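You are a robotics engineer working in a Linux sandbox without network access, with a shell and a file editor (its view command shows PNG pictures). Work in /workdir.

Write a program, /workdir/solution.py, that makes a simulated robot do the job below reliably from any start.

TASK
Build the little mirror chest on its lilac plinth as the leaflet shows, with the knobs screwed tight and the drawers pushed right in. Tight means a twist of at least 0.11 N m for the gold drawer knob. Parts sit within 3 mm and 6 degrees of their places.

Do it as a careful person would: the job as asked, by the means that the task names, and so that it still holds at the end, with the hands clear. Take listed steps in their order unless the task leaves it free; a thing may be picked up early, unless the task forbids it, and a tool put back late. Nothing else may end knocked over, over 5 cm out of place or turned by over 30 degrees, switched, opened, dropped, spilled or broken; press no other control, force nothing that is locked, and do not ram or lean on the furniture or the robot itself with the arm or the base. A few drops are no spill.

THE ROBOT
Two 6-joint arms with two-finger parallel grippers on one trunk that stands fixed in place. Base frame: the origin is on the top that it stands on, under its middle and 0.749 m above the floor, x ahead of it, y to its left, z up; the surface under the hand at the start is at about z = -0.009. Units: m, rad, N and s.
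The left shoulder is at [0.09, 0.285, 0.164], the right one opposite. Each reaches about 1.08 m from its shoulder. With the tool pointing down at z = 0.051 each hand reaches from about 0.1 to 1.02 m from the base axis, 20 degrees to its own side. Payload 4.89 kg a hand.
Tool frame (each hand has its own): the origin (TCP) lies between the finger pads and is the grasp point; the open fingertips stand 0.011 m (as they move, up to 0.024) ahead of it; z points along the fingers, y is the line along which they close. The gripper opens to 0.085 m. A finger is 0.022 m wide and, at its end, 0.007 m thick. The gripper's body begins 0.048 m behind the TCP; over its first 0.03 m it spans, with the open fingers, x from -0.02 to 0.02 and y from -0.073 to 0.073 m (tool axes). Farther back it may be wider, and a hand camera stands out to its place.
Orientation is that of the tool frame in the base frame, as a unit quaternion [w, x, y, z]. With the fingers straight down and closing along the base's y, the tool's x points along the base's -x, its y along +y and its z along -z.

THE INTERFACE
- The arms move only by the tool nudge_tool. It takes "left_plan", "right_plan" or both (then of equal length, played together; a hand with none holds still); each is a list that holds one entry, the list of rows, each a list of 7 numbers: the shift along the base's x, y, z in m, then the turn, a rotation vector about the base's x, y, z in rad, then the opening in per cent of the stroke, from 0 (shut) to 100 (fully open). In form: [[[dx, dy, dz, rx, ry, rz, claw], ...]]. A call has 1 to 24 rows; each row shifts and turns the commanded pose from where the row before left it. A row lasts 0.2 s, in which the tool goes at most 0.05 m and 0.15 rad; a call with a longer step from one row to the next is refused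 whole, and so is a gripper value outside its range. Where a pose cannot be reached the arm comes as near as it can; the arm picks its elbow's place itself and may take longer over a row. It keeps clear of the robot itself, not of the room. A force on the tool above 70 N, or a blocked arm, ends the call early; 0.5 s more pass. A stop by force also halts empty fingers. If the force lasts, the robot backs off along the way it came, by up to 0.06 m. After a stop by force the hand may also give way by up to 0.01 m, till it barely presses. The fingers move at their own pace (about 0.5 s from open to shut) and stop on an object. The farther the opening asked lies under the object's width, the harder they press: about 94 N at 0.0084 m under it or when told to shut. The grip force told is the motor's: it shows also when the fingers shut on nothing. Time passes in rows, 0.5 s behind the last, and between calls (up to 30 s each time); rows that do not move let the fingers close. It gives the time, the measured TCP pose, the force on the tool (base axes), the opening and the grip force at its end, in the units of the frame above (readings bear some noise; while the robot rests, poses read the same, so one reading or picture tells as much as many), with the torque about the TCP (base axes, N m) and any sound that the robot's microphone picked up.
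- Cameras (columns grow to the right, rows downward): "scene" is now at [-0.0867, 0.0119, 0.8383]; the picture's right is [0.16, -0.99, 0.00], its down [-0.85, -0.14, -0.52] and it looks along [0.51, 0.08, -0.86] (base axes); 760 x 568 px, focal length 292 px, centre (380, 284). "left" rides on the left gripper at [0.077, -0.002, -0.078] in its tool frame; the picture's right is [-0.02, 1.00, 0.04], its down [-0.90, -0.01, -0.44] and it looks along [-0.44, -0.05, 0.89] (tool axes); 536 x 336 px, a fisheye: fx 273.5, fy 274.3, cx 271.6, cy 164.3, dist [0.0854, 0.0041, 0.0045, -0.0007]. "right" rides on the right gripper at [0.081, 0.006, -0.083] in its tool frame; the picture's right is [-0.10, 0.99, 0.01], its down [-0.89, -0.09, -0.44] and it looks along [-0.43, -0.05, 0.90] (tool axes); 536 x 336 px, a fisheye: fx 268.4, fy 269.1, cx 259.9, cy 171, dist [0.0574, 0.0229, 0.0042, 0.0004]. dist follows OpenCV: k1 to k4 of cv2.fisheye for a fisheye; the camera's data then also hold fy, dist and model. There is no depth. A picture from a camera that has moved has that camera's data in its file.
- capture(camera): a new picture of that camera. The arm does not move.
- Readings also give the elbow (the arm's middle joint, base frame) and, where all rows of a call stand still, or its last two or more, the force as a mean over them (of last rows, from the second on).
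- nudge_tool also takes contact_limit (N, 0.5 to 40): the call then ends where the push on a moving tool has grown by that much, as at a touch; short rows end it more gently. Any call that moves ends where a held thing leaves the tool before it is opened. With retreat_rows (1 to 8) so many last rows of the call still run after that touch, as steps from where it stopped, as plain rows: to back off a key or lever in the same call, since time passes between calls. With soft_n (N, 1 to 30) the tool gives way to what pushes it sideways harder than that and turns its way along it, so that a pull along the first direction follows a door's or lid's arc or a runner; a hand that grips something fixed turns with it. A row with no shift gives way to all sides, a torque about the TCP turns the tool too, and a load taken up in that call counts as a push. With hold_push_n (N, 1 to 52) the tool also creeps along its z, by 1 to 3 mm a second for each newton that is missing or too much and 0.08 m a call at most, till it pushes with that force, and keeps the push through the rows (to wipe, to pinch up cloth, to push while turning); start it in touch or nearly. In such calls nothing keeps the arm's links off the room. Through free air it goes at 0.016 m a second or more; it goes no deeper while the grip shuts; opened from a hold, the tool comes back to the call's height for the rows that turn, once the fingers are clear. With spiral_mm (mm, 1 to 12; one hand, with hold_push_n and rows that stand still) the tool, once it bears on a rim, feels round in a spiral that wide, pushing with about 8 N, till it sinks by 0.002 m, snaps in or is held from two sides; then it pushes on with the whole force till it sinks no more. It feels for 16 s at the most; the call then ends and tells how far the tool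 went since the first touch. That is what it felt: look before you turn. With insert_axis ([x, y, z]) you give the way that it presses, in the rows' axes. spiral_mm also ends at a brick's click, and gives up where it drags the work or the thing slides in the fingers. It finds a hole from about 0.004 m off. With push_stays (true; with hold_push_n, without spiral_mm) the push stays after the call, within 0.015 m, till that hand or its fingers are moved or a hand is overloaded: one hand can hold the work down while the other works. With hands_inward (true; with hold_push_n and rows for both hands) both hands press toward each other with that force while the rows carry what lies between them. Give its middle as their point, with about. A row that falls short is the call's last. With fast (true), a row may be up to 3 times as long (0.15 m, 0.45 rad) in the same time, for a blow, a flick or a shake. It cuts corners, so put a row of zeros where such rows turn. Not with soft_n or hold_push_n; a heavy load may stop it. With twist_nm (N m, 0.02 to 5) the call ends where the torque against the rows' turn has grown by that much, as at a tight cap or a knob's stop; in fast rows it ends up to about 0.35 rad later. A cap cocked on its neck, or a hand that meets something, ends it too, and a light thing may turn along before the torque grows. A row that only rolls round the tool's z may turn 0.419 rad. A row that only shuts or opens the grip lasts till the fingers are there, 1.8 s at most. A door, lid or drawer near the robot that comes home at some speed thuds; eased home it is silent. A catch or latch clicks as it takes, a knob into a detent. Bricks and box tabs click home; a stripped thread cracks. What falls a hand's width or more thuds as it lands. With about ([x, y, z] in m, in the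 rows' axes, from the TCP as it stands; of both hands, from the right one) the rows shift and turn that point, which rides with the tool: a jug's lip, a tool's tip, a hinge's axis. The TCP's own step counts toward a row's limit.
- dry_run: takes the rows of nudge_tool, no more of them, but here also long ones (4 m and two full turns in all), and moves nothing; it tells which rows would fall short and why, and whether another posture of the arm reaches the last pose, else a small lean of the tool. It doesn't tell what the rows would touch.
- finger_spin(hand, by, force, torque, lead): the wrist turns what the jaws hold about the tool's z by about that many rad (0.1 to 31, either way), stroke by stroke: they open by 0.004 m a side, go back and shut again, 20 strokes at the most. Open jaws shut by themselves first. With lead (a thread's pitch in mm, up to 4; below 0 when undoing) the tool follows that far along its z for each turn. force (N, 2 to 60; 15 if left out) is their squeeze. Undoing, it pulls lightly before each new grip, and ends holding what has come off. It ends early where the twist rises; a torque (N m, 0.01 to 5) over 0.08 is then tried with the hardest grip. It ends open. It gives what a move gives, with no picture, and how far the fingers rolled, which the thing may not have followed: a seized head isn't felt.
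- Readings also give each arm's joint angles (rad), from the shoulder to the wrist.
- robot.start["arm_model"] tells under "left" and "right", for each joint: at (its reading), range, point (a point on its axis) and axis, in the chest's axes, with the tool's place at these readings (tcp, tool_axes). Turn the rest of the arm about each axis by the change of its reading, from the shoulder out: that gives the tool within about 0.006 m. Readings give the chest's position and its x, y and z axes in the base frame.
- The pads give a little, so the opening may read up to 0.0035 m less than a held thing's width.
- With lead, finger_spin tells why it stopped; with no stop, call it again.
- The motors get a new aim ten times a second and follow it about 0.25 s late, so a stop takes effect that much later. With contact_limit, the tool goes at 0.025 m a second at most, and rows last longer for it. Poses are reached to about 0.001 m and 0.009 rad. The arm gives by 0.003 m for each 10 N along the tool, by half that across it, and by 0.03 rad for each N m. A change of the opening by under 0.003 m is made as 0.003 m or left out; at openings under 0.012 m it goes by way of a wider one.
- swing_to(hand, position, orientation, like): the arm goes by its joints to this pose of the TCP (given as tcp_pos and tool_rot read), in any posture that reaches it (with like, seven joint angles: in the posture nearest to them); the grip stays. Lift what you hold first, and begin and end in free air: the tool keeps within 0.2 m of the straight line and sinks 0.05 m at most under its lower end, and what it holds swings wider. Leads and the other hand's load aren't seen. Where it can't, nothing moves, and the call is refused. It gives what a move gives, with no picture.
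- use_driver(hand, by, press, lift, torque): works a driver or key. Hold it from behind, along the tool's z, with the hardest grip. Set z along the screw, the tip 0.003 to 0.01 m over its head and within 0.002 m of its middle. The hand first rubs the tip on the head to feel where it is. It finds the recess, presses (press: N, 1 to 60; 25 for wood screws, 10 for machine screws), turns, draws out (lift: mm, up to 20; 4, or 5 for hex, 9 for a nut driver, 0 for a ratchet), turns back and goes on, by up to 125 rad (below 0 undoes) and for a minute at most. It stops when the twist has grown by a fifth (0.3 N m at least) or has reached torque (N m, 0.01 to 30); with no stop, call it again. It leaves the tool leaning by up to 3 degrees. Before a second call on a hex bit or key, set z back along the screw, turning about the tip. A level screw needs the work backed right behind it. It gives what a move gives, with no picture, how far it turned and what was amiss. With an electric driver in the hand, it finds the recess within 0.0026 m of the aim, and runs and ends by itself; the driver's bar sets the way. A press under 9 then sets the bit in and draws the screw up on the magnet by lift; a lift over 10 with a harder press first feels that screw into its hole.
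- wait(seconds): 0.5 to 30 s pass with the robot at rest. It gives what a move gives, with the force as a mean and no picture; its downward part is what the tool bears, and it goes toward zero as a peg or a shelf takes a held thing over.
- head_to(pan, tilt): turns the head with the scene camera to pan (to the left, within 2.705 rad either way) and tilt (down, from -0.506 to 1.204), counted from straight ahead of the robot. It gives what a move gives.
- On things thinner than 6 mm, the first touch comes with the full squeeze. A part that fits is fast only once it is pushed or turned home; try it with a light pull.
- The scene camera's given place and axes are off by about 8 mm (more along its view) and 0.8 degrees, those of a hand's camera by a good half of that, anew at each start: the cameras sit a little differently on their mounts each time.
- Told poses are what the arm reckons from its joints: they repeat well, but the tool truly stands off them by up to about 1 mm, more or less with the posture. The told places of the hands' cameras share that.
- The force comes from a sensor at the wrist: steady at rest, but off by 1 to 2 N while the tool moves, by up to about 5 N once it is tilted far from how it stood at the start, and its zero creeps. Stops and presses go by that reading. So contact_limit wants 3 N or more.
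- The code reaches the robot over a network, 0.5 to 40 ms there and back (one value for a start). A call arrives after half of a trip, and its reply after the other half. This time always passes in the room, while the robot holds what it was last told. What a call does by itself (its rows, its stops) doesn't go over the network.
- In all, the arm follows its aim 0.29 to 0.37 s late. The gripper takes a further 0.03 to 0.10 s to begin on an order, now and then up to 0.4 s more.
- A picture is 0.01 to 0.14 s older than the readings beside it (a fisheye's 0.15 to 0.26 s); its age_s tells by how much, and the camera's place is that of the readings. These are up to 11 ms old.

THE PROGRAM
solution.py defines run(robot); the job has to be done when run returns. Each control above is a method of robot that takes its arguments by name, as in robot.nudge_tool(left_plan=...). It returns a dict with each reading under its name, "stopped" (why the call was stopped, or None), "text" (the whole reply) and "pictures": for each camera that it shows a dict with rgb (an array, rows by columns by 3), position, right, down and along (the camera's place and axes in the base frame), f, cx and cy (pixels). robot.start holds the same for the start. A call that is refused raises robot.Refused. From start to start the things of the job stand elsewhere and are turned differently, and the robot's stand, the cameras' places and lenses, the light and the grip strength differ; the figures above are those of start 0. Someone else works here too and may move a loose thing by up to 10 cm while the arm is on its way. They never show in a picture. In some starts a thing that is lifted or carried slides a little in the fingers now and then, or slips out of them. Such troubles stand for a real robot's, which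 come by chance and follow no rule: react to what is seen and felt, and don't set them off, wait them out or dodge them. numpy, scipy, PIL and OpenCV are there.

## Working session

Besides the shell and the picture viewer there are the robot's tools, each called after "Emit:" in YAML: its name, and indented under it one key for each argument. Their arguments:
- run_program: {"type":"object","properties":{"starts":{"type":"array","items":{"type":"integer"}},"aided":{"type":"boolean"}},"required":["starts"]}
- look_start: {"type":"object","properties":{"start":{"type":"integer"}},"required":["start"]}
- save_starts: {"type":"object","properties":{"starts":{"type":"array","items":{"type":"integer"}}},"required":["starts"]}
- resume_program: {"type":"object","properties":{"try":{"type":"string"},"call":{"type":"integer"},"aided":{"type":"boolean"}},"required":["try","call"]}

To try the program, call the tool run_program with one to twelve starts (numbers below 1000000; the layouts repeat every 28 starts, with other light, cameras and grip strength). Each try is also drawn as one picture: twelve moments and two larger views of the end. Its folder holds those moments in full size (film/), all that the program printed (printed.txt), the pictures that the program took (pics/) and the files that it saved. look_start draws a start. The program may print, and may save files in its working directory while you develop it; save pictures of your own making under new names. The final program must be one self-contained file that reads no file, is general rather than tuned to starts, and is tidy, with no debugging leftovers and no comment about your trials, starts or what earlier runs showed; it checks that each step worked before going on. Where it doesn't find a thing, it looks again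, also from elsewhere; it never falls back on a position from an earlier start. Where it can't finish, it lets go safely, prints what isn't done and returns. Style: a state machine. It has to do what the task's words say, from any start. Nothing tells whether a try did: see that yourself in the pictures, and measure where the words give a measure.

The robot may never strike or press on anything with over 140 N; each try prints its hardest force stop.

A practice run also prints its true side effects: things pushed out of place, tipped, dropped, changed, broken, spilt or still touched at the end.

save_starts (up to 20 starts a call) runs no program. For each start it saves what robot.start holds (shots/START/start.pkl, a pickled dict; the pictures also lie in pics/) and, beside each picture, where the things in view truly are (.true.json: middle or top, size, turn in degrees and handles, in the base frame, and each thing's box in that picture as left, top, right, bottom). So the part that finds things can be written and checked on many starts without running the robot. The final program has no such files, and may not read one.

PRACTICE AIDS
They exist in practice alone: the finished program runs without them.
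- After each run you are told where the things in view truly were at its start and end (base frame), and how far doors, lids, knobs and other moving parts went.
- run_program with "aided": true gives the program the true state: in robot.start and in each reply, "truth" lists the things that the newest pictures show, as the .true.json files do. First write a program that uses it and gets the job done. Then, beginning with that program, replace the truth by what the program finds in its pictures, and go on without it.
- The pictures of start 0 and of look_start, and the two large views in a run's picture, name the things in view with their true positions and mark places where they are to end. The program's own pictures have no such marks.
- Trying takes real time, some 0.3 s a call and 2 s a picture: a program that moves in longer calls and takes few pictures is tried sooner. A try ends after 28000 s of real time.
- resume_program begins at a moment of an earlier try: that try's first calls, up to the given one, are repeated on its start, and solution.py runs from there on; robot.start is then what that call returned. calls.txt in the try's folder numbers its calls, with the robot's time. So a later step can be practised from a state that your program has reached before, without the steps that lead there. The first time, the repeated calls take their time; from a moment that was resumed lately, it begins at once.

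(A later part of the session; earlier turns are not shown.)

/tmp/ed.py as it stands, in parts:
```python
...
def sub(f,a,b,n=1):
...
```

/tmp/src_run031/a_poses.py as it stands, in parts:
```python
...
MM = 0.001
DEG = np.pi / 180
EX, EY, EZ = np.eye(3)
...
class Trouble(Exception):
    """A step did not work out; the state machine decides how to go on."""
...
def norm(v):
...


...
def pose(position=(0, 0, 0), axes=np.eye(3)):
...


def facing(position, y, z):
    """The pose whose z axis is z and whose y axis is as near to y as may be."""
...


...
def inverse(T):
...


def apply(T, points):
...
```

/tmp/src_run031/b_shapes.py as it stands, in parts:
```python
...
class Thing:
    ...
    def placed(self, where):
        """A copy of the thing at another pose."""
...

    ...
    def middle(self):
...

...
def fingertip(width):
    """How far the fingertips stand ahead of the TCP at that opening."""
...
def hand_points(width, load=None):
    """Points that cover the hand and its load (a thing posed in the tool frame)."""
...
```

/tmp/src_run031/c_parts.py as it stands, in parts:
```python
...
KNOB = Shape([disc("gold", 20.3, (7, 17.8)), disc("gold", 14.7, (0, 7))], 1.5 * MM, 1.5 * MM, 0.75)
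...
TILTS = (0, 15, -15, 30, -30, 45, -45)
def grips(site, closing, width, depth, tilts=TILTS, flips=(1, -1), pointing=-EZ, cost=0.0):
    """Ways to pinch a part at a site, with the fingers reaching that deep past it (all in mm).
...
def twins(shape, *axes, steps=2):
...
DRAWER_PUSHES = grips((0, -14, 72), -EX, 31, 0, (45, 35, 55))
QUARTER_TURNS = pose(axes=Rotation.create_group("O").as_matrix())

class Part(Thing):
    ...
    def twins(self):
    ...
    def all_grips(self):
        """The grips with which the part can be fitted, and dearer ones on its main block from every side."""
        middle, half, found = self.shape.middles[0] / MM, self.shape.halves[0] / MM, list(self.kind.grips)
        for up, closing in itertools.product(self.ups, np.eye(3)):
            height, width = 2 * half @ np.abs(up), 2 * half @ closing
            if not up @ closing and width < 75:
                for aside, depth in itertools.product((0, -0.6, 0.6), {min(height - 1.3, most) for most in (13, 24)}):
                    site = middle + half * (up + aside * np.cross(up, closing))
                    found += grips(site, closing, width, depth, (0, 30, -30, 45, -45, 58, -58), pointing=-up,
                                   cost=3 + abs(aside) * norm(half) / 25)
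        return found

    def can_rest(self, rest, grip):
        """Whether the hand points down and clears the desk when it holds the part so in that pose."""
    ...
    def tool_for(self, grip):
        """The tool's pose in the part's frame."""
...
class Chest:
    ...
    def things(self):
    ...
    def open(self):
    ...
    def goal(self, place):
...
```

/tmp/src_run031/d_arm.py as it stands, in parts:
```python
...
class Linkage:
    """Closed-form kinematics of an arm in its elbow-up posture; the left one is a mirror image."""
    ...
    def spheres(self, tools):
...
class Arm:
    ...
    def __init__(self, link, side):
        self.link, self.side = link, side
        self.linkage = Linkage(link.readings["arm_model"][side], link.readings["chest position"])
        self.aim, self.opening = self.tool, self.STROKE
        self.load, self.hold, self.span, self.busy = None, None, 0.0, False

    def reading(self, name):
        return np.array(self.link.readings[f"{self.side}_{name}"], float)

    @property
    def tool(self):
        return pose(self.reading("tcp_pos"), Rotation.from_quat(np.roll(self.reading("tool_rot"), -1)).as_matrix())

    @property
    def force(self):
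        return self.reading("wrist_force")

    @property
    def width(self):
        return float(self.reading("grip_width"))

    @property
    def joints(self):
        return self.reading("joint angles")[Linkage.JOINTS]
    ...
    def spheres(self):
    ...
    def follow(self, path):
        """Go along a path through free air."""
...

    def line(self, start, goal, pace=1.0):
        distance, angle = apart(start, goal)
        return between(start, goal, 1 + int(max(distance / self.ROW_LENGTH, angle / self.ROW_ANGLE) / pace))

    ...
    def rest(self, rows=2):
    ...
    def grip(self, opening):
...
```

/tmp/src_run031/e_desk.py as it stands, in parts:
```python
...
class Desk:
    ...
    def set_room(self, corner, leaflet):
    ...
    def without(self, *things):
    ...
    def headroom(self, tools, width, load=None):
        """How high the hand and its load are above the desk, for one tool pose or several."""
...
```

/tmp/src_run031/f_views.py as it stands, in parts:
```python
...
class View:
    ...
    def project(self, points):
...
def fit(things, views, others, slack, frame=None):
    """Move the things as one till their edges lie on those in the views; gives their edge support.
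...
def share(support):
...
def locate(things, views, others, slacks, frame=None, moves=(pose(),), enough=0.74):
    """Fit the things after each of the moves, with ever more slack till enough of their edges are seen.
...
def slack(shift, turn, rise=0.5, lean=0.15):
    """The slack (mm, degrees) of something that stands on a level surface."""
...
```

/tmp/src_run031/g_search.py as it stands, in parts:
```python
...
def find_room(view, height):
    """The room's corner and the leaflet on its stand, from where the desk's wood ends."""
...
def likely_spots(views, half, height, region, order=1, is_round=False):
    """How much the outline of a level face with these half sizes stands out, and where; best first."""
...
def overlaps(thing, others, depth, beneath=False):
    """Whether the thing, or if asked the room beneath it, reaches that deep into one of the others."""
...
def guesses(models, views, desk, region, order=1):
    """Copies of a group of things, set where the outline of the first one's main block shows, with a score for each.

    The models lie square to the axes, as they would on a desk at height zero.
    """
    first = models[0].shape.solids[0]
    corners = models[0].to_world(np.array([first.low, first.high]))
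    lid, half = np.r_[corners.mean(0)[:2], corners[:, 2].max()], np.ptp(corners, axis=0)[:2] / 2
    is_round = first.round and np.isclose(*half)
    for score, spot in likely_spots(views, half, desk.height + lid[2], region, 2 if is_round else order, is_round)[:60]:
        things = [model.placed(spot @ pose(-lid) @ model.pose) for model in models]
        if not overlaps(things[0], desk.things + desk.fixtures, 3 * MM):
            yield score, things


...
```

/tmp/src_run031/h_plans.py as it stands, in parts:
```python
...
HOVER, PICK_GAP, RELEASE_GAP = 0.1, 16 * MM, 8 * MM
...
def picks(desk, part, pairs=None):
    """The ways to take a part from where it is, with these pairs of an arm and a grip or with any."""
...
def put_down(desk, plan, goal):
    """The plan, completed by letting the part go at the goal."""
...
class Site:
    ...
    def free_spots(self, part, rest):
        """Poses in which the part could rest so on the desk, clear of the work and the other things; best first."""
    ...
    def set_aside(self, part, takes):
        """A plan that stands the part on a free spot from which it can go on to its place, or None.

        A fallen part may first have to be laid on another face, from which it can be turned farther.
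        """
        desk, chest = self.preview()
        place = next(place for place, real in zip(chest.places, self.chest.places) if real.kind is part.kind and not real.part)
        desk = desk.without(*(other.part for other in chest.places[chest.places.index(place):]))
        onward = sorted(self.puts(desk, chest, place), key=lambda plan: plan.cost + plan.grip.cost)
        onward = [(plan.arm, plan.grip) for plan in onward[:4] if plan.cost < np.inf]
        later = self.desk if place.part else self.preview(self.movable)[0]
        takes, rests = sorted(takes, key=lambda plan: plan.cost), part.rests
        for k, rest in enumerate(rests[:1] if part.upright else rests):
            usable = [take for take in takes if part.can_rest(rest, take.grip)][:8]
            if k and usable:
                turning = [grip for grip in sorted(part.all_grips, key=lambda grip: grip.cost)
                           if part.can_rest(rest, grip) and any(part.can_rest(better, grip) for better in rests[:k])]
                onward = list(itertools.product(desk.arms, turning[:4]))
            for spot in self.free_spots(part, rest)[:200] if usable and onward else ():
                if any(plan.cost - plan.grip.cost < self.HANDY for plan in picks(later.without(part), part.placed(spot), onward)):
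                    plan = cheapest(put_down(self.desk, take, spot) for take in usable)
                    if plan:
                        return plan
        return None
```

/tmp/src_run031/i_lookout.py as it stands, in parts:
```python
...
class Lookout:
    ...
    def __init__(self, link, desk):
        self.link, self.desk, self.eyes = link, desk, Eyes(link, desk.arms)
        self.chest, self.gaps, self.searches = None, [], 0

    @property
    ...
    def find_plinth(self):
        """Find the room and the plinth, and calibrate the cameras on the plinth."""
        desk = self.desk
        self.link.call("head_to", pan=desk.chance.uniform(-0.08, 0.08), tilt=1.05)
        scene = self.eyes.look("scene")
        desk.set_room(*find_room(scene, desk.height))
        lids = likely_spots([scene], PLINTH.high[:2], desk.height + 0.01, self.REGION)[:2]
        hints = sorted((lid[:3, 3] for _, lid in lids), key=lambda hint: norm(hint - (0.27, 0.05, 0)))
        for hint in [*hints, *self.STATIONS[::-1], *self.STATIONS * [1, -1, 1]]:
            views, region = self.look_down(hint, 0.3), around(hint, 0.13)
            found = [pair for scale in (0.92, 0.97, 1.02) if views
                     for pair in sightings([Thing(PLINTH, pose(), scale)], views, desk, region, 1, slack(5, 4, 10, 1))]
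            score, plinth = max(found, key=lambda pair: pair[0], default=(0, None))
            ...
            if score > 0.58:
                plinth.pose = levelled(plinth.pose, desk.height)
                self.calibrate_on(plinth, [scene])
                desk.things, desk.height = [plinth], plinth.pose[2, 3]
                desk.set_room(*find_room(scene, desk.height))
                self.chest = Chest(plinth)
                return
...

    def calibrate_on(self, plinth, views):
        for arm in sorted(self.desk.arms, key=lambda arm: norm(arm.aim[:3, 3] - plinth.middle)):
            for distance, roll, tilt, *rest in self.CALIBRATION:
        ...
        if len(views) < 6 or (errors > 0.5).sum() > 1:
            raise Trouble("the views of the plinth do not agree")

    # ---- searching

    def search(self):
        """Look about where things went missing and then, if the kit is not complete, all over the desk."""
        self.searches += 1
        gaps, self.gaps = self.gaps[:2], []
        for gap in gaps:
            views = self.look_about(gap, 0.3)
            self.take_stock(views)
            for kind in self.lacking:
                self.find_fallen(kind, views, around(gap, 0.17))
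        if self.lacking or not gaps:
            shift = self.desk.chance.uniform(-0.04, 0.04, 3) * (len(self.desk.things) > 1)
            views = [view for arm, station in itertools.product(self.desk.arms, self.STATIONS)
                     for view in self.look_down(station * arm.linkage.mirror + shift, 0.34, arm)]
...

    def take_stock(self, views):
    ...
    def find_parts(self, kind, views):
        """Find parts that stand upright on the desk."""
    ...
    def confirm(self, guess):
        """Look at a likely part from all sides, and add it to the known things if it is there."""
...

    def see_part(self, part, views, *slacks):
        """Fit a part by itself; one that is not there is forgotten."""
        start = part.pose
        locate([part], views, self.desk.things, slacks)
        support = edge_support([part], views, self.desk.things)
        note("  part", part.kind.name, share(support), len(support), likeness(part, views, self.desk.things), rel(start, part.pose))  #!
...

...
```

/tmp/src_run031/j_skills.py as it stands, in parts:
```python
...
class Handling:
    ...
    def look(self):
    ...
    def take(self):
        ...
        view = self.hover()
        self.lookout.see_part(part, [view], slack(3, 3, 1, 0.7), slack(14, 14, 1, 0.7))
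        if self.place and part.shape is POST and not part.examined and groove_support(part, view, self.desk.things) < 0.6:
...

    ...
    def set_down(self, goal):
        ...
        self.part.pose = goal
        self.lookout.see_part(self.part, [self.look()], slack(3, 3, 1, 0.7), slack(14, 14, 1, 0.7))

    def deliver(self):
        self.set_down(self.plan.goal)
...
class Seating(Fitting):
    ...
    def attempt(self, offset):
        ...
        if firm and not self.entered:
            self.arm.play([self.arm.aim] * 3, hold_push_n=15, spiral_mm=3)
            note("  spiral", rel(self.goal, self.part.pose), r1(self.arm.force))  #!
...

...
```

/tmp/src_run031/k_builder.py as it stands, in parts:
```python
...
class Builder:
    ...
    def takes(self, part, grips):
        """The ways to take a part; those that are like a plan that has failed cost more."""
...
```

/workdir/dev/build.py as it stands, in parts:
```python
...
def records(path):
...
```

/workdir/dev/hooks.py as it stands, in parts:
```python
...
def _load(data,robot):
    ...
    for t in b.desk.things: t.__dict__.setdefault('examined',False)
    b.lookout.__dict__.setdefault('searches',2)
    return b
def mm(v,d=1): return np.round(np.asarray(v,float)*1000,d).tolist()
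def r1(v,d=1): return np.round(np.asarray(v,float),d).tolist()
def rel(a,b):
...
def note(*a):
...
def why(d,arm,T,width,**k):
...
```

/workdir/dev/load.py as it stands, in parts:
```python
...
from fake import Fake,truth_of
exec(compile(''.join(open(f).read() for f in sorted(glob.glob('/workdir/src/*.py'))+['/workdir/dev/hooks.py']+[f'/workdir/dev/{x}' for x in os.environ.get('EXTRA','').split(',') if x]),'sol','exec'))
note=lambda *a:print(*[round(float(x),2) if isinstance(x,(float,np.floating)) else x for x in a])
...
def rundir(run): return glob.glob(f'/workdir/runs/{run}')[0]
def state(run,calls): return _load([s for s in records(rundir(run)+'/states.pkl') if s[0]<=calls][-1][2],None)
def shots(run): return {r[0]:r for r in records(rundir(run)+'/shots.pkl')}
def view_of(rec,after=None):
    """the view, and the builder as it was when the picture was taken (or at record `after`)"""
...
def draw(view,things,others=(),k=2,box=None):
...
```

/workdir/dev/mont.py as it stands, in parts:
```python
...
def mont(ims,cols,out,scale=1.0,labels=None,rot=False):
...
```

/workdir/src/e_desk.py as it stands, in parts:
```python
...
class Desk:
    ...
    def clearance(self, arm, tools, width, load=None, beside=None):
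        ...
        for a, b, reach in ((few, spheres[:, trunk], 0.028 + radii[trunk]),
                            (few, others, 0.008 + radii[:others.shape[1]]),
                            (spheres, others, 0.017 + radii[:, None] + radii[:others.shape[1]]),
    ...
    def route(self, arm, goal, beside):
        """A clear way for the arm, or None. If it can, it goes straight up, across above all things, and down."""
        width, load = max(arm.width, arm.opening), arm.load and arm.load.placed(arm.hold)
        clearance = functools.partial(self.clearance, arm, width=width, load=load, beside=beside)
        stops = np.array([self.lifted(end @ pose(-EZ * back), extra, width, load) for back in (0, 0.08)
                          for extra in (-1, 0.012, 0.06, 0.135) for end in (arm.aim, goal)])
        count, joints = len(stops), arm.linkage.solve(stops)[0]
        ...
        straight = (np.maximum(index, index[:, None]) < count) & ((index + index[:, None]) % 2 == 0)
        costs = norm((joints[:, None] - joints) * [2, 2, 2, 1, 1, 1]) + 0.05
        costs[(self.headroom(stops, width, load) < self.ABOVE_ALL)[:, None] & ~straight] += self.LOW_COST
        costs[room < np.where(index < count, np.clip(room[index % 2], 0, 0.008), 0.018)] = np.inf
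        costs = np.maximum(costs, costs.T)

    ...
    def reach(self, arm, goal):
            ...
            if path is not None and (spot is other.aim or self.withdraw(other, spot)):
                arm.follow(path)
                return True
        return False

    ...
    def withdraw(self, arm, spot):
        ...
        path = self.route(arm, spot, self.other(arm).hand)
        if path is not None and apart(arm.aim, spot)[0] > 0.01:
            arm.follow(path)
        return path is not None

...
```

```bash
cd /workdir/dev; sed -n '/^def fingertip/,$p' ../src/b_shapes.py ../src/c_parts.py | sed -n '1,/^# ---/p' | head -60; cat > /tmp/a.py <<'E'
exec(open('/workdir/dev/load.py').read().split("if __name__")[0])
for run,c in (('031_start15',344),('031_start20',482),('031_start2',554)):
    st=[s for s in records(rundir(run)+'/states.pkl')]
    for tag,b in (('before',_load([s for s in st if s[0]==c-1][-1][2],None)),('after',_load([s for s in st if s[0]==c][0][2],None))):
        d=b.desk; L,R=d.arms
        print(run,tag,'R',r1(R.joints,2),mm(R.tool[:3,3],0),'L',r1(L.joints,2),mm(L.tool[:3,3],0),why(d,R,R.tool,R.width,beside=L.hand))
        G=norm(R.spheres[:,None]-L.spheres)-Linkage.RADII-Linkage.RADII[:,None]; i,j=np.unravel_index(G.argmin(),G.shape)
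        P=apply(R.tool,hand_points(R.width,None)); H=norm(P[:,None]-L.spheres)-Linkage.RADII; k,l=np.unravel_index(H.argmin(),H.shape)
        Q=apply(L.tool,hand_points(L.width,None)); H2=norm(Q[:,None]-R.spheres)-Linkage.RADII; k2,l2=np.unravel_index(H2.argmin(),H2.shape)
        print('    arm-arm',mm(G.min(),0),i,j,'Rhand-Larm',mm(H.min(),0),mm(hand_points(R.width,None)[k],0),l,'Lhand-Rarm',mm(H2.min(),0),mm(hand_points(L.width,None)[k2],0),l2,'hands',mm(norm(P[:,None]-Q).min(),0))
E
python3 /tmp/a.py; cat t_dry.py | cut -c1-220
```

```text
def fingertip(width):
    """How far the fingertips stand ahead of the TCP at that opening."""
    return np.sqrt(0.0575 ** 2 - (width / 2 - 0.0057) ** 2) - 0.033


def finger_solids(width):
    """Both fingers with their links, in the tool frame."""
    y, z = width / 2 / MM, fingertip(width) / MM
    blocks = [(22, y, y + 8, z - 38, z), (22, y + 6, y + 14, z - 38, z - 15),
              (28, y + 2, y + 22, z - 45, z - 28), (40, y + 1, y + 15, z - 58, z - 38),
              (28, y + 15, y + 32, z - 58, z - 39), (40, 0, y + 8, -75, z - 56),
              (24, y + 18, y / 2 + 52, z - 72, z - 54), (24, 30, y / 4 + 62, -94, z - 70)]
    return [box("black", wide, (side * inner, side * outer), (back, front))
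            for wide, inner, outer, back, front in blocks for side in (1, -1)]


HAND_BODY = [disc("black", 80, (-150, -66)), box("black", (36, 96), 36, (-108, -66)),
             box("black", (-62, -36), 36, (-108, -78))]


@functools.lru_cache(maxsize=None)
def hand_model(width_mm):
    """The hand's shape at that opening and points that cover it."""
    shape = Shape(finger_solids(width_mm * MM) + HAND_BODY, 5 * MM)
    points = np.vstack([shape.corners, shape.edge_points, shape.face_points])
    cell = np.where(points[:, 2:] > -0.015, 4.5 * MM, 13 * MM)
    return shape, points[np.unique(np.round(points / cell) * cell, axis=0, return_index=True)[1]]


def hand_points(width, load=None):
    """Points that cover the hand and its load (a thing posed in the tool frame)."""
    points = hand_model(round(width / MM))[1]
    return np.vstack([points, load.to_world(load.shape.cover)]) if load else points


def hand_at(tool, width):
    return Thing(hand_model(round(width / MM))[0], tool)


# ------------------------------------------------------------------ the kit, in mm at scale 1
031_start15 before R [0.6, 0.64, 1.25, 1.13, 1.16, 2.04] [379.0, 79.0, 156.0] L [1.02, 0.49, 1.64, 1.46, 1.94, -0.42] [266.0, -3.0, 89.0] ok
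    arm-arm 47.0 10 25 Rhand-Larm 79.0 [-12.0, -73.0, -81.0] 23 Lhand-Rarm 173.0 [96.0, 18.0, -66.0] 31 hands 74.0
031_start15 after R [0.68, 0.55, 0.98, 0.99, 1.3, 1.62] [389.0, 98.0, 293.0] L [1.02, 0.49, 1.64, 1.46, 1.94, -0.42] [266.0, -3.0, 89.0] hand-other[32] 25
    arm-arm 81.0 10 25 Rhand-Larm 26.0 [-2.0, -74.0, -28.0] 21 Lhand-Rarm 206.0 [-6.0, -40.0, -150.0] 8 hands 123.0
031_start20 before R [1.2, -0.04, 2.68, 3.44, 1.84, 1.9] [145.0, -16.0, 155.0] L [1.05, 0.87, 1.19, 0.93, 1.9, -0.15] [262.0, -47.0, 64.0] arm-other[23] 29
    arm-arm 47.0 23 25 Rhand-Larm 120.0 [-62.0, 18.0, -108.0] 25 Lhand-Rarm 127.0 [21.0, -34.0, -150.0] 23 hands 80.0
031_start20 after R [1.16, -0.47, 2.43, 2.77, 1.83, 1.83] [160.0, -19.0, 306.0] L [1.05, 0.87, 1.19, 0.93, 1.9, -0.15] [262.0, -47.0, 64.0] hand-other[77] 27
    arm-arm 55.0 31 12 Rhand-Larm 28.0 [96.0, 18.0, -66.0] 12 Lhand-Rarm 219.0 [-19.0, -35.0, -150.0] 1 hands 132.0
031_start2 before R [0.68, 0.53, 1.42, 1.28, 1.04, 2.2] [306.0, 112.0, 157.0] L [1.09, 0.42, 1.76, 1.45, 1.9, 2.81] [204.0, 23.0, 89.0] arm-other[25] 27
    arm-arm 44.0 25 23 Rhand-Larm 75.0 [-62.0, -18.0, -108.0] 23 Lhand-Rarm 168.0 [-12.0, -69.0, -68.0] 31 hands 97.0
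031_start2 after R [0.66, 0.39, 1.3, 1.25, 1.07, 1.84] [344.0, 114.0, 279.0] L [1.09, 0.42, 1.76, 1.45, 1.9, 2.81] [204.0, 23.0, 89.0] hand-other[32] 25
    arm-arm 89.0 31 23 Rhand-Larm 30.0 [-14.0, -74.0, -28.0] 21 Lhand-Rarm 207.0 [17.0, 36.0, -150.0] 6 hands 150.0
from load import *
import re
D=pickle.load(open('runs/028_start0/dry.pkl','rb')); b=state('028_start0',0); d=b.desk; d.height=-1; A={a.side:a for a in d.arms}
def caps(L,T,w):
    q=L.solve(T[None])[0]; pan,lift,bend,pitch,yaw,roll=q[0]; out,ac=heading(pan),heading(pan+np.pi/2)
    u=np.sin(lift)*out+np.cos(lift)*EZ; e=L.upper*u; f=np.sin(lift+bend)*out+np.cos(lift+bend)*EZ; n=e+L.lower*f
    link=np.cos(lift+bend-pitch)*out-np.sin(lift+bend-pitch)*EZ; z=np.cos(yaw)*ac+np.sin(yaw)*np.cross(ac,link); k=n+L.offset*ac; c=k+L.wrist*link
    C=[('sh',-.1*EZ,.02*EZ,.06),('ua0',.038*ac,.158*ac,.06),('ua',.138*ac,.138*ac+.4*u,.05),('fa0',e+.027*ac,e+.147*ac,.055),('fa',e+.007*ac+.01*f,e+.007*ac+.39*f,.038),('w1',n-.013*ac,n+.127*ac,.04),('w2a',k-.01*link,k+
    return [(nm,(a+np.linspace(0,1,25)[:,None]*(e_-a))*L.mirror+L.base,r) for nm,a,e_,r in C]+[('hand',apply(T,hand_points(w)[::2]),0)]
def true_gap(arm,T,oT,w):
    C=caps(arm.linkage,T,w); O=caps(d.other(arm).linkage,oT,w); g=lambda a,c:(spatial.distance.cdist(a[1],c[1]).min()-a[2]-c[2],a[0]+'-'+c[0])
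    own=min([g(C[i],C[j]) for i in range(5) for j in range(5,10) if i<3 or j>7]+[(d.fixtures[0].gap(c[1],1.).min()-c[2],c[0]+'-pole') for c in C])
    return own,min(g(a,c) for a in C for c in O)
if __name__=='__main__':
  B=[];OK=[]
  for side,p,text,oT,oq,w in D:
    arm=A[side]; m=re.search(r"\(row (\d+): (.*?); short by ([0-9.]+) m and ([0-9.]+)",text); k=int(m[1])-1 if m else len(p)
    if m and k>=len(p)-5 and 'meet' in m[2]:
        s=min(1,float(m[3])/.03); T=pose(EZ*.03*s)@p[k]; own,oth=true_gap(arm,T,oT,w); t=oth if 'other' in m[2] else own
        B.append((m[2][-4:],t[1],round(t[0]*1000),why(d,arm,T,w,beside=hand_at(oT,w)),round(s,1)))
    elif not m: own,oth=true_gap(arm,p[-1],oT,w); OK+=[('body',own[1],round(own[0]*1000)),(' arm',oth[1],round(oth[0]*1000))]
  for key,g in itertools.groupby(sorted(B),lambda x:x[:2]): print(key,' '.join('%d(%s|%s)'%x[2:] for x in g))
  print('OK:'); print('; '.join('%s %s %s'%(*key,[x[2] for x in g][:4]) for key,g in itertools.groupby(sorted(x for x in OK if x[2]<60),lambda x:x[:2])))
```

```bash
cd /workdir; grep "#1[34][0-9] \|#150 " runs/031_start50/log.txt | grep -v "said: stops" | cut -c1-420 | tail -16; grep -h -B4 -A2 " spiral " runs/031_start{15,18,20,25,26}/log.txt | grep "pushed\|spiral" | cut -c1-110
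```

```text
  227 #133   chest 0.95 [-0.3, 0.1, -0.1, -0.0, 0.0, 0.2]
  227 #133   load 0.88 2 [-0.7, -0.1, -0.9, 0.1, 0.0, 0.2]
  232 #138   chest 0.98 [0.0, 0.1, 0.1, 0.0, -0.0, -0.0]
  233 #140   chest 0.8 [-0.3, 0.0, 0.0, 0.0, 0.0, 0.2]
  233 #140   load 0.89 2 [-0.2, -0.1, 0.3, 0.1, 0.0, 0.0]
  235 #141   lined up 1 [0.0, 0.0] [[-0.2, 0.4, 0.2], [-0.2, -0.1, -0.4]]
  237 #143    said: stopped in row 6 (right hand): TOUCH
  237 #143   pushed [-0.2, 0.2, 5.8, -0.0, 0.2, -0.1] [0.2, -0.4, 0.9]
  240 #145    said: stopped in row 4 (right hand): TOUCH
  240 #145   pushed [0.3, 0.4, 4.6, 0.1, 0.2, 0.1] [-0.4, 0.0, -0.9]
  244 #146    said: the right tool went since the first touch: [-0.0001, 0.0031, -0.0003] | stops so far: 1, the hardest at 70 N | stopped in row 3 (right hand): the force on the tool passed its limit at 70 N (the readings are from after the stop); the commanded pose is now the measured one
  244 #146   spiral [-4.0, 0.4, -0.3, 0.1, 0.2, 0.1] [0.2, 0.1, -0.3]
  246 #148   pushed [-4.4, 0.5, -0.4, -0.0, 0.4, 0.1] [0.3, 0.5, -0.1]
  249 #150 == CHECK
  346 #219   pushed [-0.2, -0.1, 5.2, -0.0, -0.3, -0.1] [1.2, -0.8, 0.2]
  349 #221   pushed [-0.2, -0.1, 4.9, 0.1, -0.2, -0.1] [0.4, -0.1, 0.2]
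  367 #222   spiral [2.7, 1.6, 0.4, 0.4, -0.0, -0.4] [-0.9, 3.4, 7.2]
  369 #224   pushed [2.6, 1.5, 0.4, 0.4, -0.0, -0.1] [-2.0, 4.0, 11.4]
  170 #113   pushed [0.3, 0.1, 7.0, 0.2, 0.0, -0.2] [-0.4, -1.0, -0.3]
  173 #115   pushed [0.1, 0.0, 4.9, -0.0, -0.2, -0.2] [-0.7, -0.9, 0.2]
  190 #116   spiral [3.4, 0.4, -0.0, 0.0, -0.4, 0.3] [-6.9, -10.3, 15.9]
  192 #118   pushed [3.7, -0.3, -0.1, -0.2, -0.5, 0.8] [0.3, -1.3, 1.7]
  433 #262   pushed [0.1, -0.1, 6.3, 0.1, -0.2, 0.1] [-1.0, -0.8, 1.1]
  436 #264   pushed [0.1, -0.1, 5.8, -0.2, -0.2, 0.1] [-0.9, -0.5, 1.0]
  453 #265   spiral [-0.2, 0.3, 0.5, -0.1, -0.4, -1.6] [6.1, -0.1, 7.7]
  456 #267   pushed [0.1, 0.8, 0.5, -0.0, -0.5, -1.5] [2.2, -0.7, 1.0]
  454 #276   pushed [0.2, -0.1, 7.1, 0.2, -0.2, 0.0] [-0.2, -0.8, 1.3]
  456 #278   pushed [0.4, 0.3, 6.8, 0.3, -0.2, -0.2] [-0.1, -0.1, 1.3]
  469 #279   spiral [-0.7, 19.7, 1.3, -0.3, 0.5, -0.3] [0.8, -9.0, 14.1]
  472 #281   pushed [-0.2, 20.8, 1.1, 0.0, 0.5, -0.2] [0.4, -2.9, 1.9]
  329 #199   pushed [0.5, -0.2, 5.8, -0.1, -0.1, -0.1] [-0.2, 0.6, 0.1]
  331 #201   pushed [0.2, -0.0, 5.4, -0.4, 0.1, -0.1] [0.2, 0.0, -0.4]
  349 #202   spiral [-1.2, -1.8, 0.2, 0.0, -0.2, -1.1] [2.8, 1.4, 8.0]
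  351 #204   pushed [-2.3, -1.2, 0.5, 0.2, -0.3, -0.5] [1.0, 1.0, 0.6]
  460 #289   pushed [0.5, 0.4, 6.3, -0.1, -0.1, 0.1] [-0.1, -0.6, -0.6]
  478 #290   spiral [-2.3, -0.5, -0.0, -0.2, -0.7, 0.0] [3.0, 1.5, 7.3]
```

```bash
cd /workdir; awk '$2=="#922",0' runs/031_start18/log.txt | grep -v "==" | head -24 | cut -c1-150; echo; awk '$2=="#812",0' runs/031_start2/log.txt | grep -v "==\|chest " | head -30 | cut -c1-150; cd dev; python3 top.py 031_start18:1011 031_start2:900
```

```text
 1687 #922    said: heard: thud | stopped in row 16 (right hand): the held thing left the tool; the commanded pose is now the measured one
 1687 #922 TROUBLE the knob slipped out of the fingers
 1687 #922 forget knob [91.0, -222.0, 195.0]
 1740 #955 confirm knob [245.0, -119.0, 27.0] 0.24 0.4 [201.0, -97.0, 21.0] [1.0, 0.01, 0.07]
 1788 #992   chest 0.65 [0.3, 0.9, 0.4, -0.0, -0.0, -0.1]
 1788 #992  doubt knob 0.53
 1788 #992  doubt knob 0.46
 1788 #992 found knob [(0.32, [119.0, 73.0])]
 1839 #1011 confirm knob [118.0, 73.0, 9.0] 0.81 0.82 [118.0, 73.0, 9.0] [0.03, 0.01, -1.0]
 1839 #1011 TROUBLE there is no way to fit the knob
 1839 #1011 TROUBLE there is no way to fit the knob
 1839 #1011 TROUBLE there is no way to fit the knob
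 1839 #1011 TROUBLE there is no way to fit the knob
 1839 #1011 TROUBLE there is no way to fit the knob
 1839 #1011 TROUBLE there is no way to fit the knob
 1839 #1011 TROUBLE there is no way to fit the knob
 1839 #1011 TROUBLE there is no way to fit the knob

 1402 #812    said: heard: thud | stopped in row 19 (right hand): the held thing left the tool; the commanded pose is now the measured one
 1402 #812 TROUBLE the knob slipped out of the fingers
 1402 #812 forget knob [255.0, 58.0, 42.0]
 1424 #829  doubt rail 0.81
 1452 #845 confirm knob [153.0, -94.0, 2.0] 0.45 0.45 [153.0, -94.0, 2.0] [0.93, 0.03, 0.37]
 1478 #861 confirm knob [363.0, 117.0, -2.0] 0.3 0.43 [324.0, 99.0, 30.0] [0.93, 0.04, -0.36]
 1523 #898 found knob [(0.83, [233.0, -170.0]), (0.33, [257.0, -534.0])]
 1543 #913 confirm knob [230.0, -170.0, 3.0] 0.92 0.98 [230.0, -170.0, 3.0] [0.0, -0.02, -1.0]
 1543 #913 plan Handling knob left 12.4 tilt -30.0
 1562 #917   part knob 0.71 109 0.95 [0.0, -0.3, -0.0, -0.0, -0.0, 0.0]
 1571 #924   grip 13.9 18.8 [0.0, 0.0, 3.2]
 1571 #924 forget knob [230.0, -170.0, 3.0]
 1571 #924 TROUBLE the knob is not between the fingers
 1619 #957 confirm knob [230.0, -171.0, 3.0] 0.95 0.97 [230.0, -171.0, 3.0] [0.03, 0.02, -1.0]
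 1619 #957 plan Handling knob left 13.42 tilt 30.0
 1637 #961   part knob 0.65 110 0.87 [-0.2, -0.2, -0.1, 0.0, -0.0, -0.0]
 1643 #965   grip 13.9 18.8 [-0.6, -0.3, 2.7]
 1643 #965 forget knob [229.0, -171.0, 3.0]
 1643 #965 TROUBLE the knob is not between the fingers
 1690 #998 confirm knob [229.0, -172.0, 3.0] 1.03 1.03 [229.0, -172.0, 3.0] [-0.03, -0.02, -1.0]
 1690 #998 plan Handling knob right 11.94 tilt -45.0
 1700 #1001   part knob 0.74 113 0.99 [0.0, -0.2, -0.0, 0.0, -0.0, -0.0]
 1709 #1007   grip 13.9 18.8 [2.3, 0.4, 0.8]
 1709 #1007 forget knob [229.0, -172.0, 3.0]
 1709 #1007 TROUBLE the knob is not between the fingers
 1751 #1040 confirm knob [227.0, -174.0, 3.0] 1.06 1.07 [227.0, -174.0, 3.0] [0.02, -0.0, -1.0]
 1751 #1040 plan Handling knob left 13.29 tilt -30.0
 1770 #1044   part knob 0.68 110 0.91 [0.4, -0.2, 0.0, -0.0, -0.0, 0.0]
 1778 #1050   grip 12.7 18.8 [0.0, 0.2, 3.1]
 1778 #1050 forget knob [226.0, -173.0, 3.0]
```

View /workdir/my/v.png

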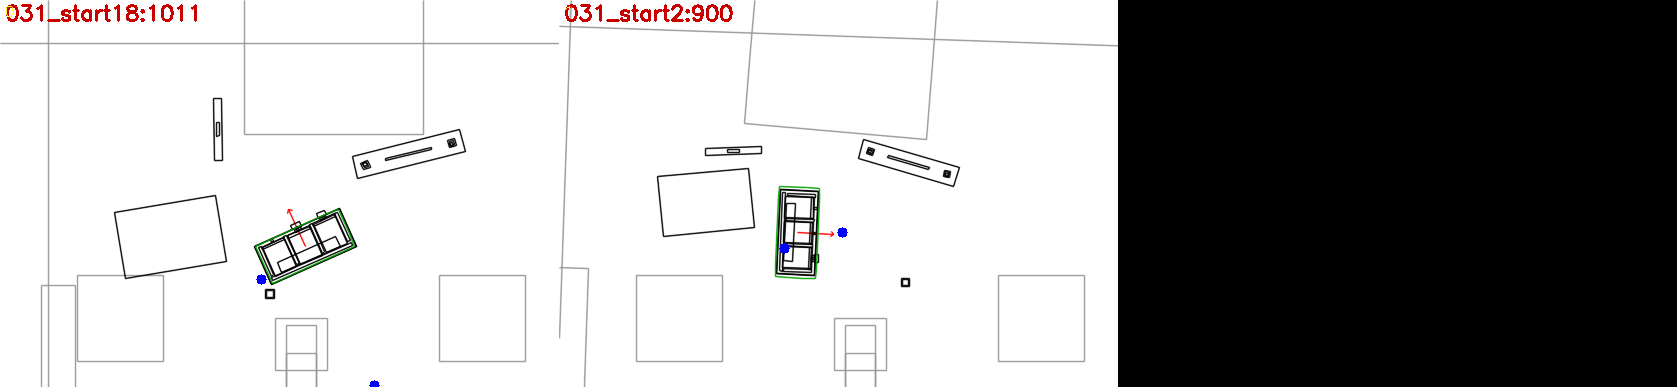

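```bash
cd /workdir/dev; grep -n -A2 "^KNOB =" ../src/c_parts.py; cat > /tmp/a.py <<'E'
exec(open('/workdir/dev/load.py').read().split("if __name__")[0])
ims=[];lab=[]
for run,c in (('031_start2',913),('031_start18',1011)):
    S={r[0]:r for r in records(rundir(run)+'/shots.pkl') if c-20<r[0]<=c+5}; b=state(run,c)
    K=[t for t in b.lookout.loose if t.shape is KNOB and t.pose[2,2]<0][0]
    print(mm(K.pose[:3,3]),mm(b.desk.height),K.scale)
    for k in sorted(S)[-5:]:
        v,_=view_of(S[k]); u=v.project(K.middle[None])[0].astype(int)
        x0,y0=np.clip(u-25,0,[536-50,336-50])
        ims+=[draw(v,[],k=4,box=(x0,y0,50,50))]; lab.append(k)
    for k in sorted(S)[-5:]:
        v,_=view_of(S[k]); u=v.project(K.middle[None])[0].astype(int)
        x0,y0=np.clip(u-25,0,[536-50,336-50])
        ims+=[draw(v,[K],k=4,box=(x0,y0,50,50))]; lab.append(k)
mont(ims,5,'my/v.png',1.0,lab,False)
b=_load([s for s in records(rundir('031_start2')+'/states.pkl') if s[0]==924][0][2],None); a=b.job.arm; K=b.job.part
print('tool in knob',rel(K.pose,a.tool),'lowest',mm(b.desk.headroom(a.tool,a.width)),'tip',mm(apply(a.tool,EZ*fingertip(a.width))-K.middle),r1(a.tool[:3,:3],2),b.job.plan.grip[1:])
E
python3 /tmp/a.py
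```

```text
19:KNOB = Shape([disc("gold", 20.3, (7, 17.8)), disc("gold", 14.7, (0, 7))], 1.5 * MM, 1.5 * MM, 0.75)
20-POST = Shape([box("white", 16, 16, (12, 84)), box("hole", (2, 8), 6.2, (12, 84)),
21-              box("wood", (-6, 1), 7, (84, 91)), box("wood", 10, 10, (0, 12))], 2 * MM, 0.5 * MM)
[230.4, -170.1, 11.5] -5.1 0.9275159023538884
[117.9, 72.8, 18.2] -0.0 1.032859777980025
tool in knob [15.4, 0.1, -12.3, -0.3, -30.0, -0.0] lowest 2.4 tip [1.8, 2.7, -0.6] [[0.43, 0.87, -0.24], [0.76, -0.49, -0.42], [-0.48, -0.0, -0.88]] (0.020300000000000002, 0.0095, -0.5235987755982988, 5.368073470926662)
```

View /workdir/my/v.png

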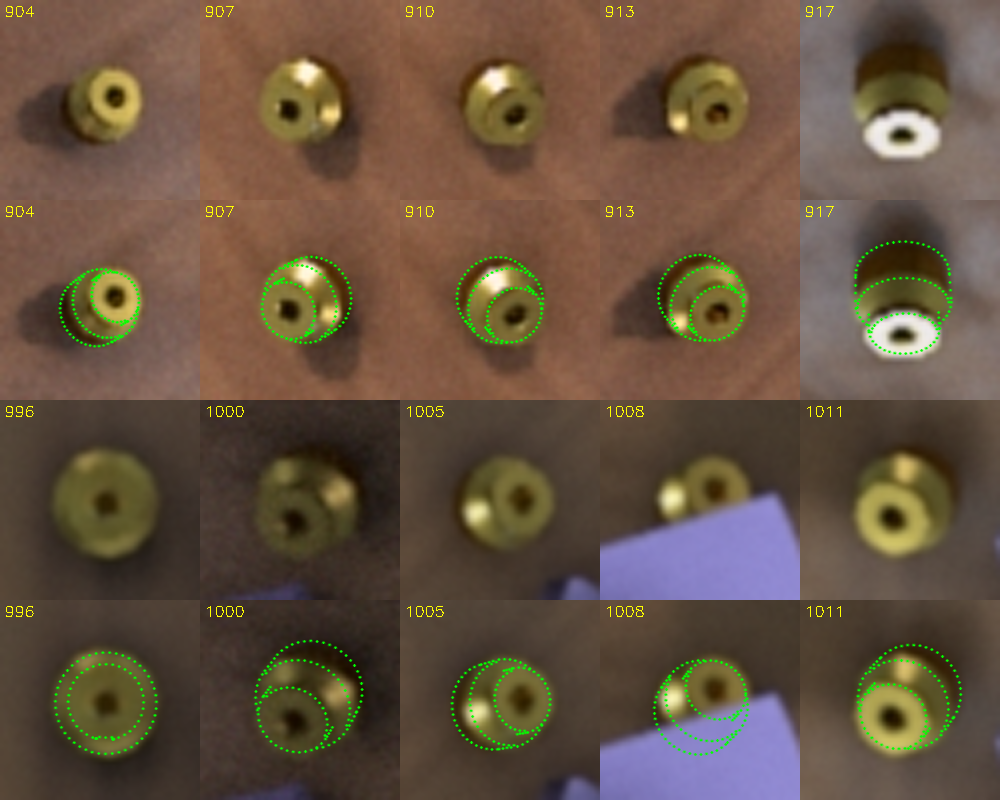

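```bash
cd /workdir/dev; python3 - <<'E'
from ed import sub
# scene camera
sub('i_lookout.py','''        self.chest, self.gaps, self.searches = None, [], 0
''','''        self.scene, self.chest, self.gaps, self.searches = None, None, [], 0
''')
sub('i_lookout.py','''        scene = self.eyes.look("scene")
        desk.set_room(*find_room(scene, desk.height))
        lids = likely_spots([scene],''','''        self.scene = self.eyes.look("scene")
        desk.set_room(*find_room(self.scene, desk.height))
        lids = likely_spots([self.scene],''')
sub('i_lookout.py','''                self.calibrate_on(plinth, [scene])
                desk.things, desk.height = [plinth], plinth.pose[2, 3]
                desk.set_room(*find_room(scene, desk.height))
''','''                self.calibrate_on(plinth)
                desk.things, desk.height = [plinth], plinth.pose[2, 3]
                self.see_room(slack(32, 0.5, 4, 0.3))
''')
sub('i_lookout.py','''    def calibrate_on(self, plinth, views):
''','''    def calibrate_on(self, plinth):
        views = []
''')
sub('i_lookout.py','''            raise Trouble("the views of the plinth do not agree")
''','''            raise Trouble("the views of the plinth do not agree")

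    def see_room(self, *slacks):
        """Find the room anew, with the scene camera's view aligned on what the hands' cameras have found."""
        desk, scene = self.desk, copy.copy(self.scene)
        seen = [thing.placed(thing.pose) for thing in desk.things]
        frame = facing(seen[0].middle, scene.pose[:3, 1], seen[0].middle - scene.eye)
        shares = [share(fit(seen, [scene], (), freedom, frame)) for freedom in slacks]
        note("room", r1(shares, 2), rel(desk.things[0].pose, seen[0].pose))  #!
        if shares[-1] > 0.5:
            scene.told = desk.things[0].pose @ inverse(seen[0].pose) @ scene.told
            desk.set_room(*find_room(scene, desk.height))
''')
sub('i_lookout.py','''            self.take_stock(views)
            for kind in self.lacking:
                self.find_parts(kind, views)
''','''            self.take_stock(views)
            if self.searches == 1 and len(self.desk.things) > 1:
                self.see_room(slack(30, 1.5, 15, 1), slack(5, 2, 25, 3))
            for kind in self.lacking:
                self.find_parts(kind, views)
''')
sub('g_search.py','''        if not overlaps(things[0], desk.things + desk.fixtures, 3 * MM):''','''        if not overlaps(things[0], desk.things, 3 * MM) and not overlaps(things[0], desk.fixtures, 25 * MM):''')
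# routes
sub('e_desk.py','''(few, others, 0.008 + radii''','''(few, others, 0.02 + radii''')
sub('e_desk.py','''        costs = norm((joints[:, None] - joints) * [2, 2, 2, 1, 1, 1]) + 0.05
''','''        costs = norm((joints[:, None] - joints) * [2, 2, 2, 1, 1, 1]) + 0.05
        costs *= self.chance.uniform(0.25 if arm.snagged else 1, 1, costs.shape)
''')
sub('e_desk.py','''        """A clear way for the arm, or None. If it can, it goes straight up, across above all things, and down."""
''','''        """A clear way for the arm, or None. If it can, it goes straight up, across above all things, and down.

        An arm whose last way has failed takes one at random.
        """
''')
sub('e_desk.py','''                arm.follow(path)
                return True
''','''                arm.journey(path)
                return True
''')
sub('e_desk.py','''[0] > 0.01:
            arm.follow(path)
''','''[0] > 0.01:
            arm.journey(path)
''')
sub('d_arm.py','''    def line(self, start''','''    def journey(self, path):
        """Follow a planned route, and keep in mind if that fails."""
        self.snagged = True
        self.follow(path)
        self.snagged = False

    def line(self, start''')
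sub('d_arm.py','''        self.load, self.hold, self.span, self.busy = None, None, 0.0, False
''','''        self.load, self.hold, self.span = None, None, 0.0
        self.busy = self.snagged = False
''')
sub('dev/hooks.py',"    b.lookout.__dict__.setdefault('searches',2)\n","    b.lookout.__dict__.setdefault('searches',2)\n    for a in b.desk.arms: a.__dict__.setdefault('snagged',False)\n")
sub('j_skills.py','hold_push_n=15, spiral_mm=3','hold_push_n=11, spiral_mm=3')
# knob turning
sub('c_parts.py','''QUARTER_TURNS =''','''KNOB_TURNING = (grips((0, 0, 11.3), EX, 21, 8.6, [45], cost=3) + grips((0, 10, 13), EX, 21, 18, TILTS[:3], pointing=-EY, cost=4)
                + grips((0, 0, 2.5), EX, 21, 13.8, (45, 35, 0), pointing=EZ, cost=3))
QUARTER_TURNS =''')
sub('c_parts.py','''        middle, half, found = self.shape.middles[0] / MM''','''        if self.shape is KNOB:
            return self.kind.grips + KNOB_TURNING
        middle, half, found = self.shape.middles[0] / MM''')
sub('c_parts.py','''    @property
    def all_grips(self):''','''    @property
    def releases(self):
        """The poses in which the part can be let go: its rests, but the fingertips stand out below a knob's side."""
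        return [pose(EZ * 6 * MM * (self.shape is KNOB and abs(rest[2, 2]) < 0.5)) @ rest for rest in self.rests]

    @property
    def all_grips(self):''')
sub('h_plans.py','key=lambda plan: plan.cost), part.rests','key=lambda plan: plan.cost), part.releases')
sub('j_skills.py','''        self.lookout.see_part(self.part, [self.look()], slack(3, 3, 1, 0.7), slack(14, 14, 1, 0.7))

    def deliver''','''        if self.part.upright:
            self.lookout.see_part(self.part, [self.look()])
        else:
            self.desk.things.remove(self.part)
            self.lookout.confirm(self.part)

    def deliver''')
sub('j_skills.py','''see_part(part, [view], slack(3, 3, 1, 0.7), slack(14, 14, 1, 0.7))''','''see_part(part, [view])''')
sub('i_lookout.py','''    def see_part(self, part, views, *slacks):''','''    def see_part(self, part, views):''')
sub('i_lookout.py','''        locate([part], views, self.desk.things, slacks)
        support''','''        locate([part], views, self.desk.things, [slack(3, 3, 1, 0.7), slack(14, 14, 1, 0.7)])
        support''')
E
cat whynot.py | cut -c1-250; cat > /tmp/a.py <<'E'
exec(open('/workdir/dev/load.py').read().split("if __name__")[0])
import time
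for run,c in (('031_start2',913),('031_start18',1011)):
    b=state(run,c); d=b.desk
    K=[t for t in b.lookout.loose if t.shape is KNOB and t.pose[2,2]<0][0]
    print([[int(K.can_rest(r,g)) for r in K.releases] for g in K.all_grips])
    t=time.time(); takes=b.takes(K,K.all_grips); p=b.site.set_aside(K,takes); print(run,len(takes),p and (round(p.cost,1),p.arm.side,p.grip.tilt/DEG,mm(p.goal[:3,3],0),r1(p.goal[:3,2])),round(time.time()-t))
    if not p:
        for a in d.arms:
            for g in K.all_grips[-6:]:
                print(a.side,round(g.tilt/DEG),[ (lambda w:'-' if w.startswith('reach') else w)(why(d,a,T,g.width+PICK_GAP)) for T in K.pose@K.twins@K.tool_for(g)])
E
python3 /tmp/a.py
```

```text
"""python3 dev/whynot.py RUN[:CALL] KIND"""
import sys; sys.path.insert(0,'/workdir/dev')
from load import *
a=sys.argv[1]; b=state(a.split(':')[0],int((a+':9999').split(':')[1])); d=b.desk
for part in [p for p in b.lookout.loose if p.kind.name==sys.argv[2]][:1]:
    print(mm(part.middle,0))
    for arm in d.arms:
        for g in part.kind.grips[:int(sys.argv[3]) if len(sys.argv)>3 else 8]:
            T=part.pose@part.twins@part.tool_for(g); T=T[T[:,2,2]<-.3][:1 if part.kind.name!='x' else 9]
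            for t in T:
                W=[why(d,arm,w,g.width*part.scale+PICK_GAP) for w in backed(t,(0,.03,HOVER))[0]]
                print(arm.side,round(g.tilt/DEG),r1(t[:3,0]),W[0],'|',W[2],'| ref',[len(d.refuges(arm,w)) for w in backed(t,(0,HOVER))[0]])
    P=list(picks(d,part)); print([(p.arm.side,round(p.grip.tilt/DEG),round(p.cost,1),round(min(put_in(d,b.chest,p,pl).cost for pl in b.chest.open if pl.kind is part.kind),1)) for p in P])
[[1, 1, 0], [1, 1, 0], [1, 0, 0], [1, 1, 0], [1, 1, 0], [0, 1, 0], [0, 1, 0], [0, 1, 0], [0, 1, 0], [0, 1, 0], [0, 1, 0], [0, 1, 1], [0, 1, 1], [0, 0, 1], [0, 1, 1], [0, 0, 1], [0, 0, 1]]
031_start2 12 (8.6, 'left', 45.0, [220.0, -155.0, 10.0], [-1.0, -0.3, 0.0]) 1
[[1, 0, 0], [1, 0, 0], [1, 0, 0], [1, 1, 0], [1, 1, 0], [0, 1, 0], [0, 1, 0], [0, 1, 0], [0, 1, 0], [0, 1, 0], [0, 1, 0], [0, 1, 1], [0, 1, 1], [0, 0, 1], [0, 1, 1], [0, 0, 1], [0, 0, 1]]
031_start18 4 None 17
left 45 ['pole-arm[26] -13', 'desk[214] 1', '-', '-', '-', 'drawer[0] -18', 'drawer[0] -17', 'drawer[0] -14', 'drawer[0] -12', 'drawer[0] -9', 'pole-arm[27] -38', 'pole-arm[23] -73']
left 45 ['pole-arm[26] -13', 'desk[430] 1', '-', '-', '-', 'drawer[0] -18', 'drawer[0] -21', 'drawer[0] -19', '-', 'drawer[0] -7', 'pole-arm[27] -38', 'pole-arm[23] -73']
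left 35 ['pole-arm[24] -11', 'wrist-self[2] 1', '-', '-', '-', 'drawer[0] -11', 'top[0] -5', 'top[0] -5', 'drawer[0] -7', 'drawer[0] -9', 'pole-arm[27] -16', 'pole-arm[23] -50']
left 35 ['pole-arm[24] -11', 'wrist-self[2] 1', '-', '-', '-', 'drawer[0] -11', 'drawer[0] -16', 'drawer[0] -17', '-', 'drawer[0] -9', 'pole-arm[27] -16', 'pole-arm[23] -50']
left 0 ['desk[391] 2', 'top[0] 0', '-', 'drawer[0] -6', 'drawer[0] -5', 'pole[0] -7', 'desk[253] 2', 'desk[430] 2', 'long wall[0] 2', 'drawer[0] -6', 'drawer[0] -5', 'top[0] -0']
left 0 ['desk[253] 2', 'desk[430] 2', 'long wall[0] 2', 'drawer[0] -6', 'drawer[0] -5', 'top[0] -0', 'desk[391] 2', 'top[0] 0', '-', 'drawer[0] -6', 'drawer[0] -5', 'pole[0] -7']
right 45 ['pole-arm[22] -71', 'pole-arm[21] -24', 'rack/plinth[0] 1', 'rack/plinth[0] -3', 'drawer[0] -6', 'drawer[0] -18', 'drawer[0] -17', 'drawer[0] -14', 'drawer[0] -12', 'drawer[0] -9', 'pole-arm[27] -38', 'pole-arm[23] -73']
right 45 ['pole-arm[22] -71', 'pole-arm[21] -24', 'rack/plinth[0] 1', 'rack/plinth[0] -3', '-', 'drawer[0] -18', 'drawer[0] -21', 'drawer[0] -19', 'drawer[0] -12', 'drawer[0] -7', 'pole-arm[27] -38', 'pole-arm[23] -73']
right 35 ['pole-arm[22] -68', 'pole-arm[21] -46', 'rack/plinth[0] -1', 'rack/plinth[0] -2', 'drawer[0] -4', 'drawer[0] -11', 'top[0] -5', 'top[0] -5', 'drawer[0] -7', 'drawer[0] -9', 'pole-arm[27] -16', 'pole-arm[23] -50']
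right 35 ['pole-arm[22] -68', 'pole-arm[21] -46', 'rack/plinth[0] -1', 'rack/plinth[0] -2', '-', 'drawer[0] -11', 'drawer[0] -16', 'drawer[0] -17', 'drawer[0] -7', 'drawer[0] -9', 'pole-arm[27] -16', 'pole-arm[23] -50']
right 0 ['desk[391] 2', 'top[0] 0', 'long wall[0] 2', 'drawer[0] -6', 'drawer[0] -5', 'pole[0] -7', 'desk[253] 2', 'desk[430] 2', 'long wall[0] 2', 'drawer[0] -6', '-', 'top[0] -0']
right 0 ['desk[253] 2', 'desk[430] 2', 'long wall[0] 2', 'drawer[0] -6', '-', 'top[0] -0', 'desk[391] 2', 'top[0] 0', 'long wall[0] 2', 'drawer[0] -6', 'drawer[0] -5', 'pole[0] -7']
```

```bash
cd /workdir/dev; cat > /tmp/a.py <<'E'
exec(open('/workdir/dev/load.py').read().split("if __name__")[0])
b=state('031_start18',1011); d=b.desk
K=[t for t in b.lookout.loose if t.shape is KNOB and t.pose[2,2]<0][0]
takes=b.takes(K,K.all_grips); print([(t.arm.side,round(t.grip.tilt/DEG),round(t.cost,1)) for t in takes])
sp=b.site.free_spots(K,K.releases[2])
for s in sp[[0,5,40]]:
    print(mm(s[:3,3]),[round(put_down(d,t,s).cost,1) for t in takes],[(p.arm.side,round(p.grip.tilt/DEG),round(p.cost-p.grip.cost,1)) for p in picks(d.without(K),K.placed(s))])
    print([mm(d.headroom(s@K.tool_for(g),w)) for g in K.all_grips[-6::2] for w in (.0217,.03,.038)])
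E
python3 /tmp/a.py
```

```text
[('left', 0, 9.3), ('left', 0, 9.3), ('right', 0, 10.0), ('right', 0, 10.0)]
[80.0, 195.0, 18.4] [inf, inf, inf, inf] [('left', 45, 2.4), ('left', 35, 2.2), ('left', 35, 3.3), ('right', 45, 2.7), ('right', 35, 2.6), ('right', 35, 2.6), ('right', 0, 2.7), ('right', 0, 2.6)]
[1.6, 1.9, 2.5, 1.6, 2.0, 2.6, 1.5, 2.0, 2.8]
[115.0, 230.0, 18.4] [inf, inf, inf, inf] [('left', 45, 2.3), ('left', 45, 3.4), ('left', 35, 2.4), ('left', 35, 2.8), ('right', 45, 2.8), ('right', 35, 2.7), ('right', 35, 2.7), ('right', 0, 2.9), ('right', 0, 2.9)]
[1.6, 1.9, 2.5, 1.6, 2.0, 2.6, 1.5, 2.0, 2.8]
[255.0, -330.0, 18.4] [inf, inf, inf, inf] [('left', 45, 2.9), ('left', 45, 2.9), ('left', 35, 2.5), ('left', 35, 2.6), ('left', 0, 2.5), ('left', 0, 2.5), ('right', 45, 2.2), ('right', 45, 2.6), ('right', 35, 2.4), ('right', 35, 2.5)]
[1.6, 1.9, 2.5, 1.6, 2.0, 2.6, 1.5, 2.0, 2.8]
```

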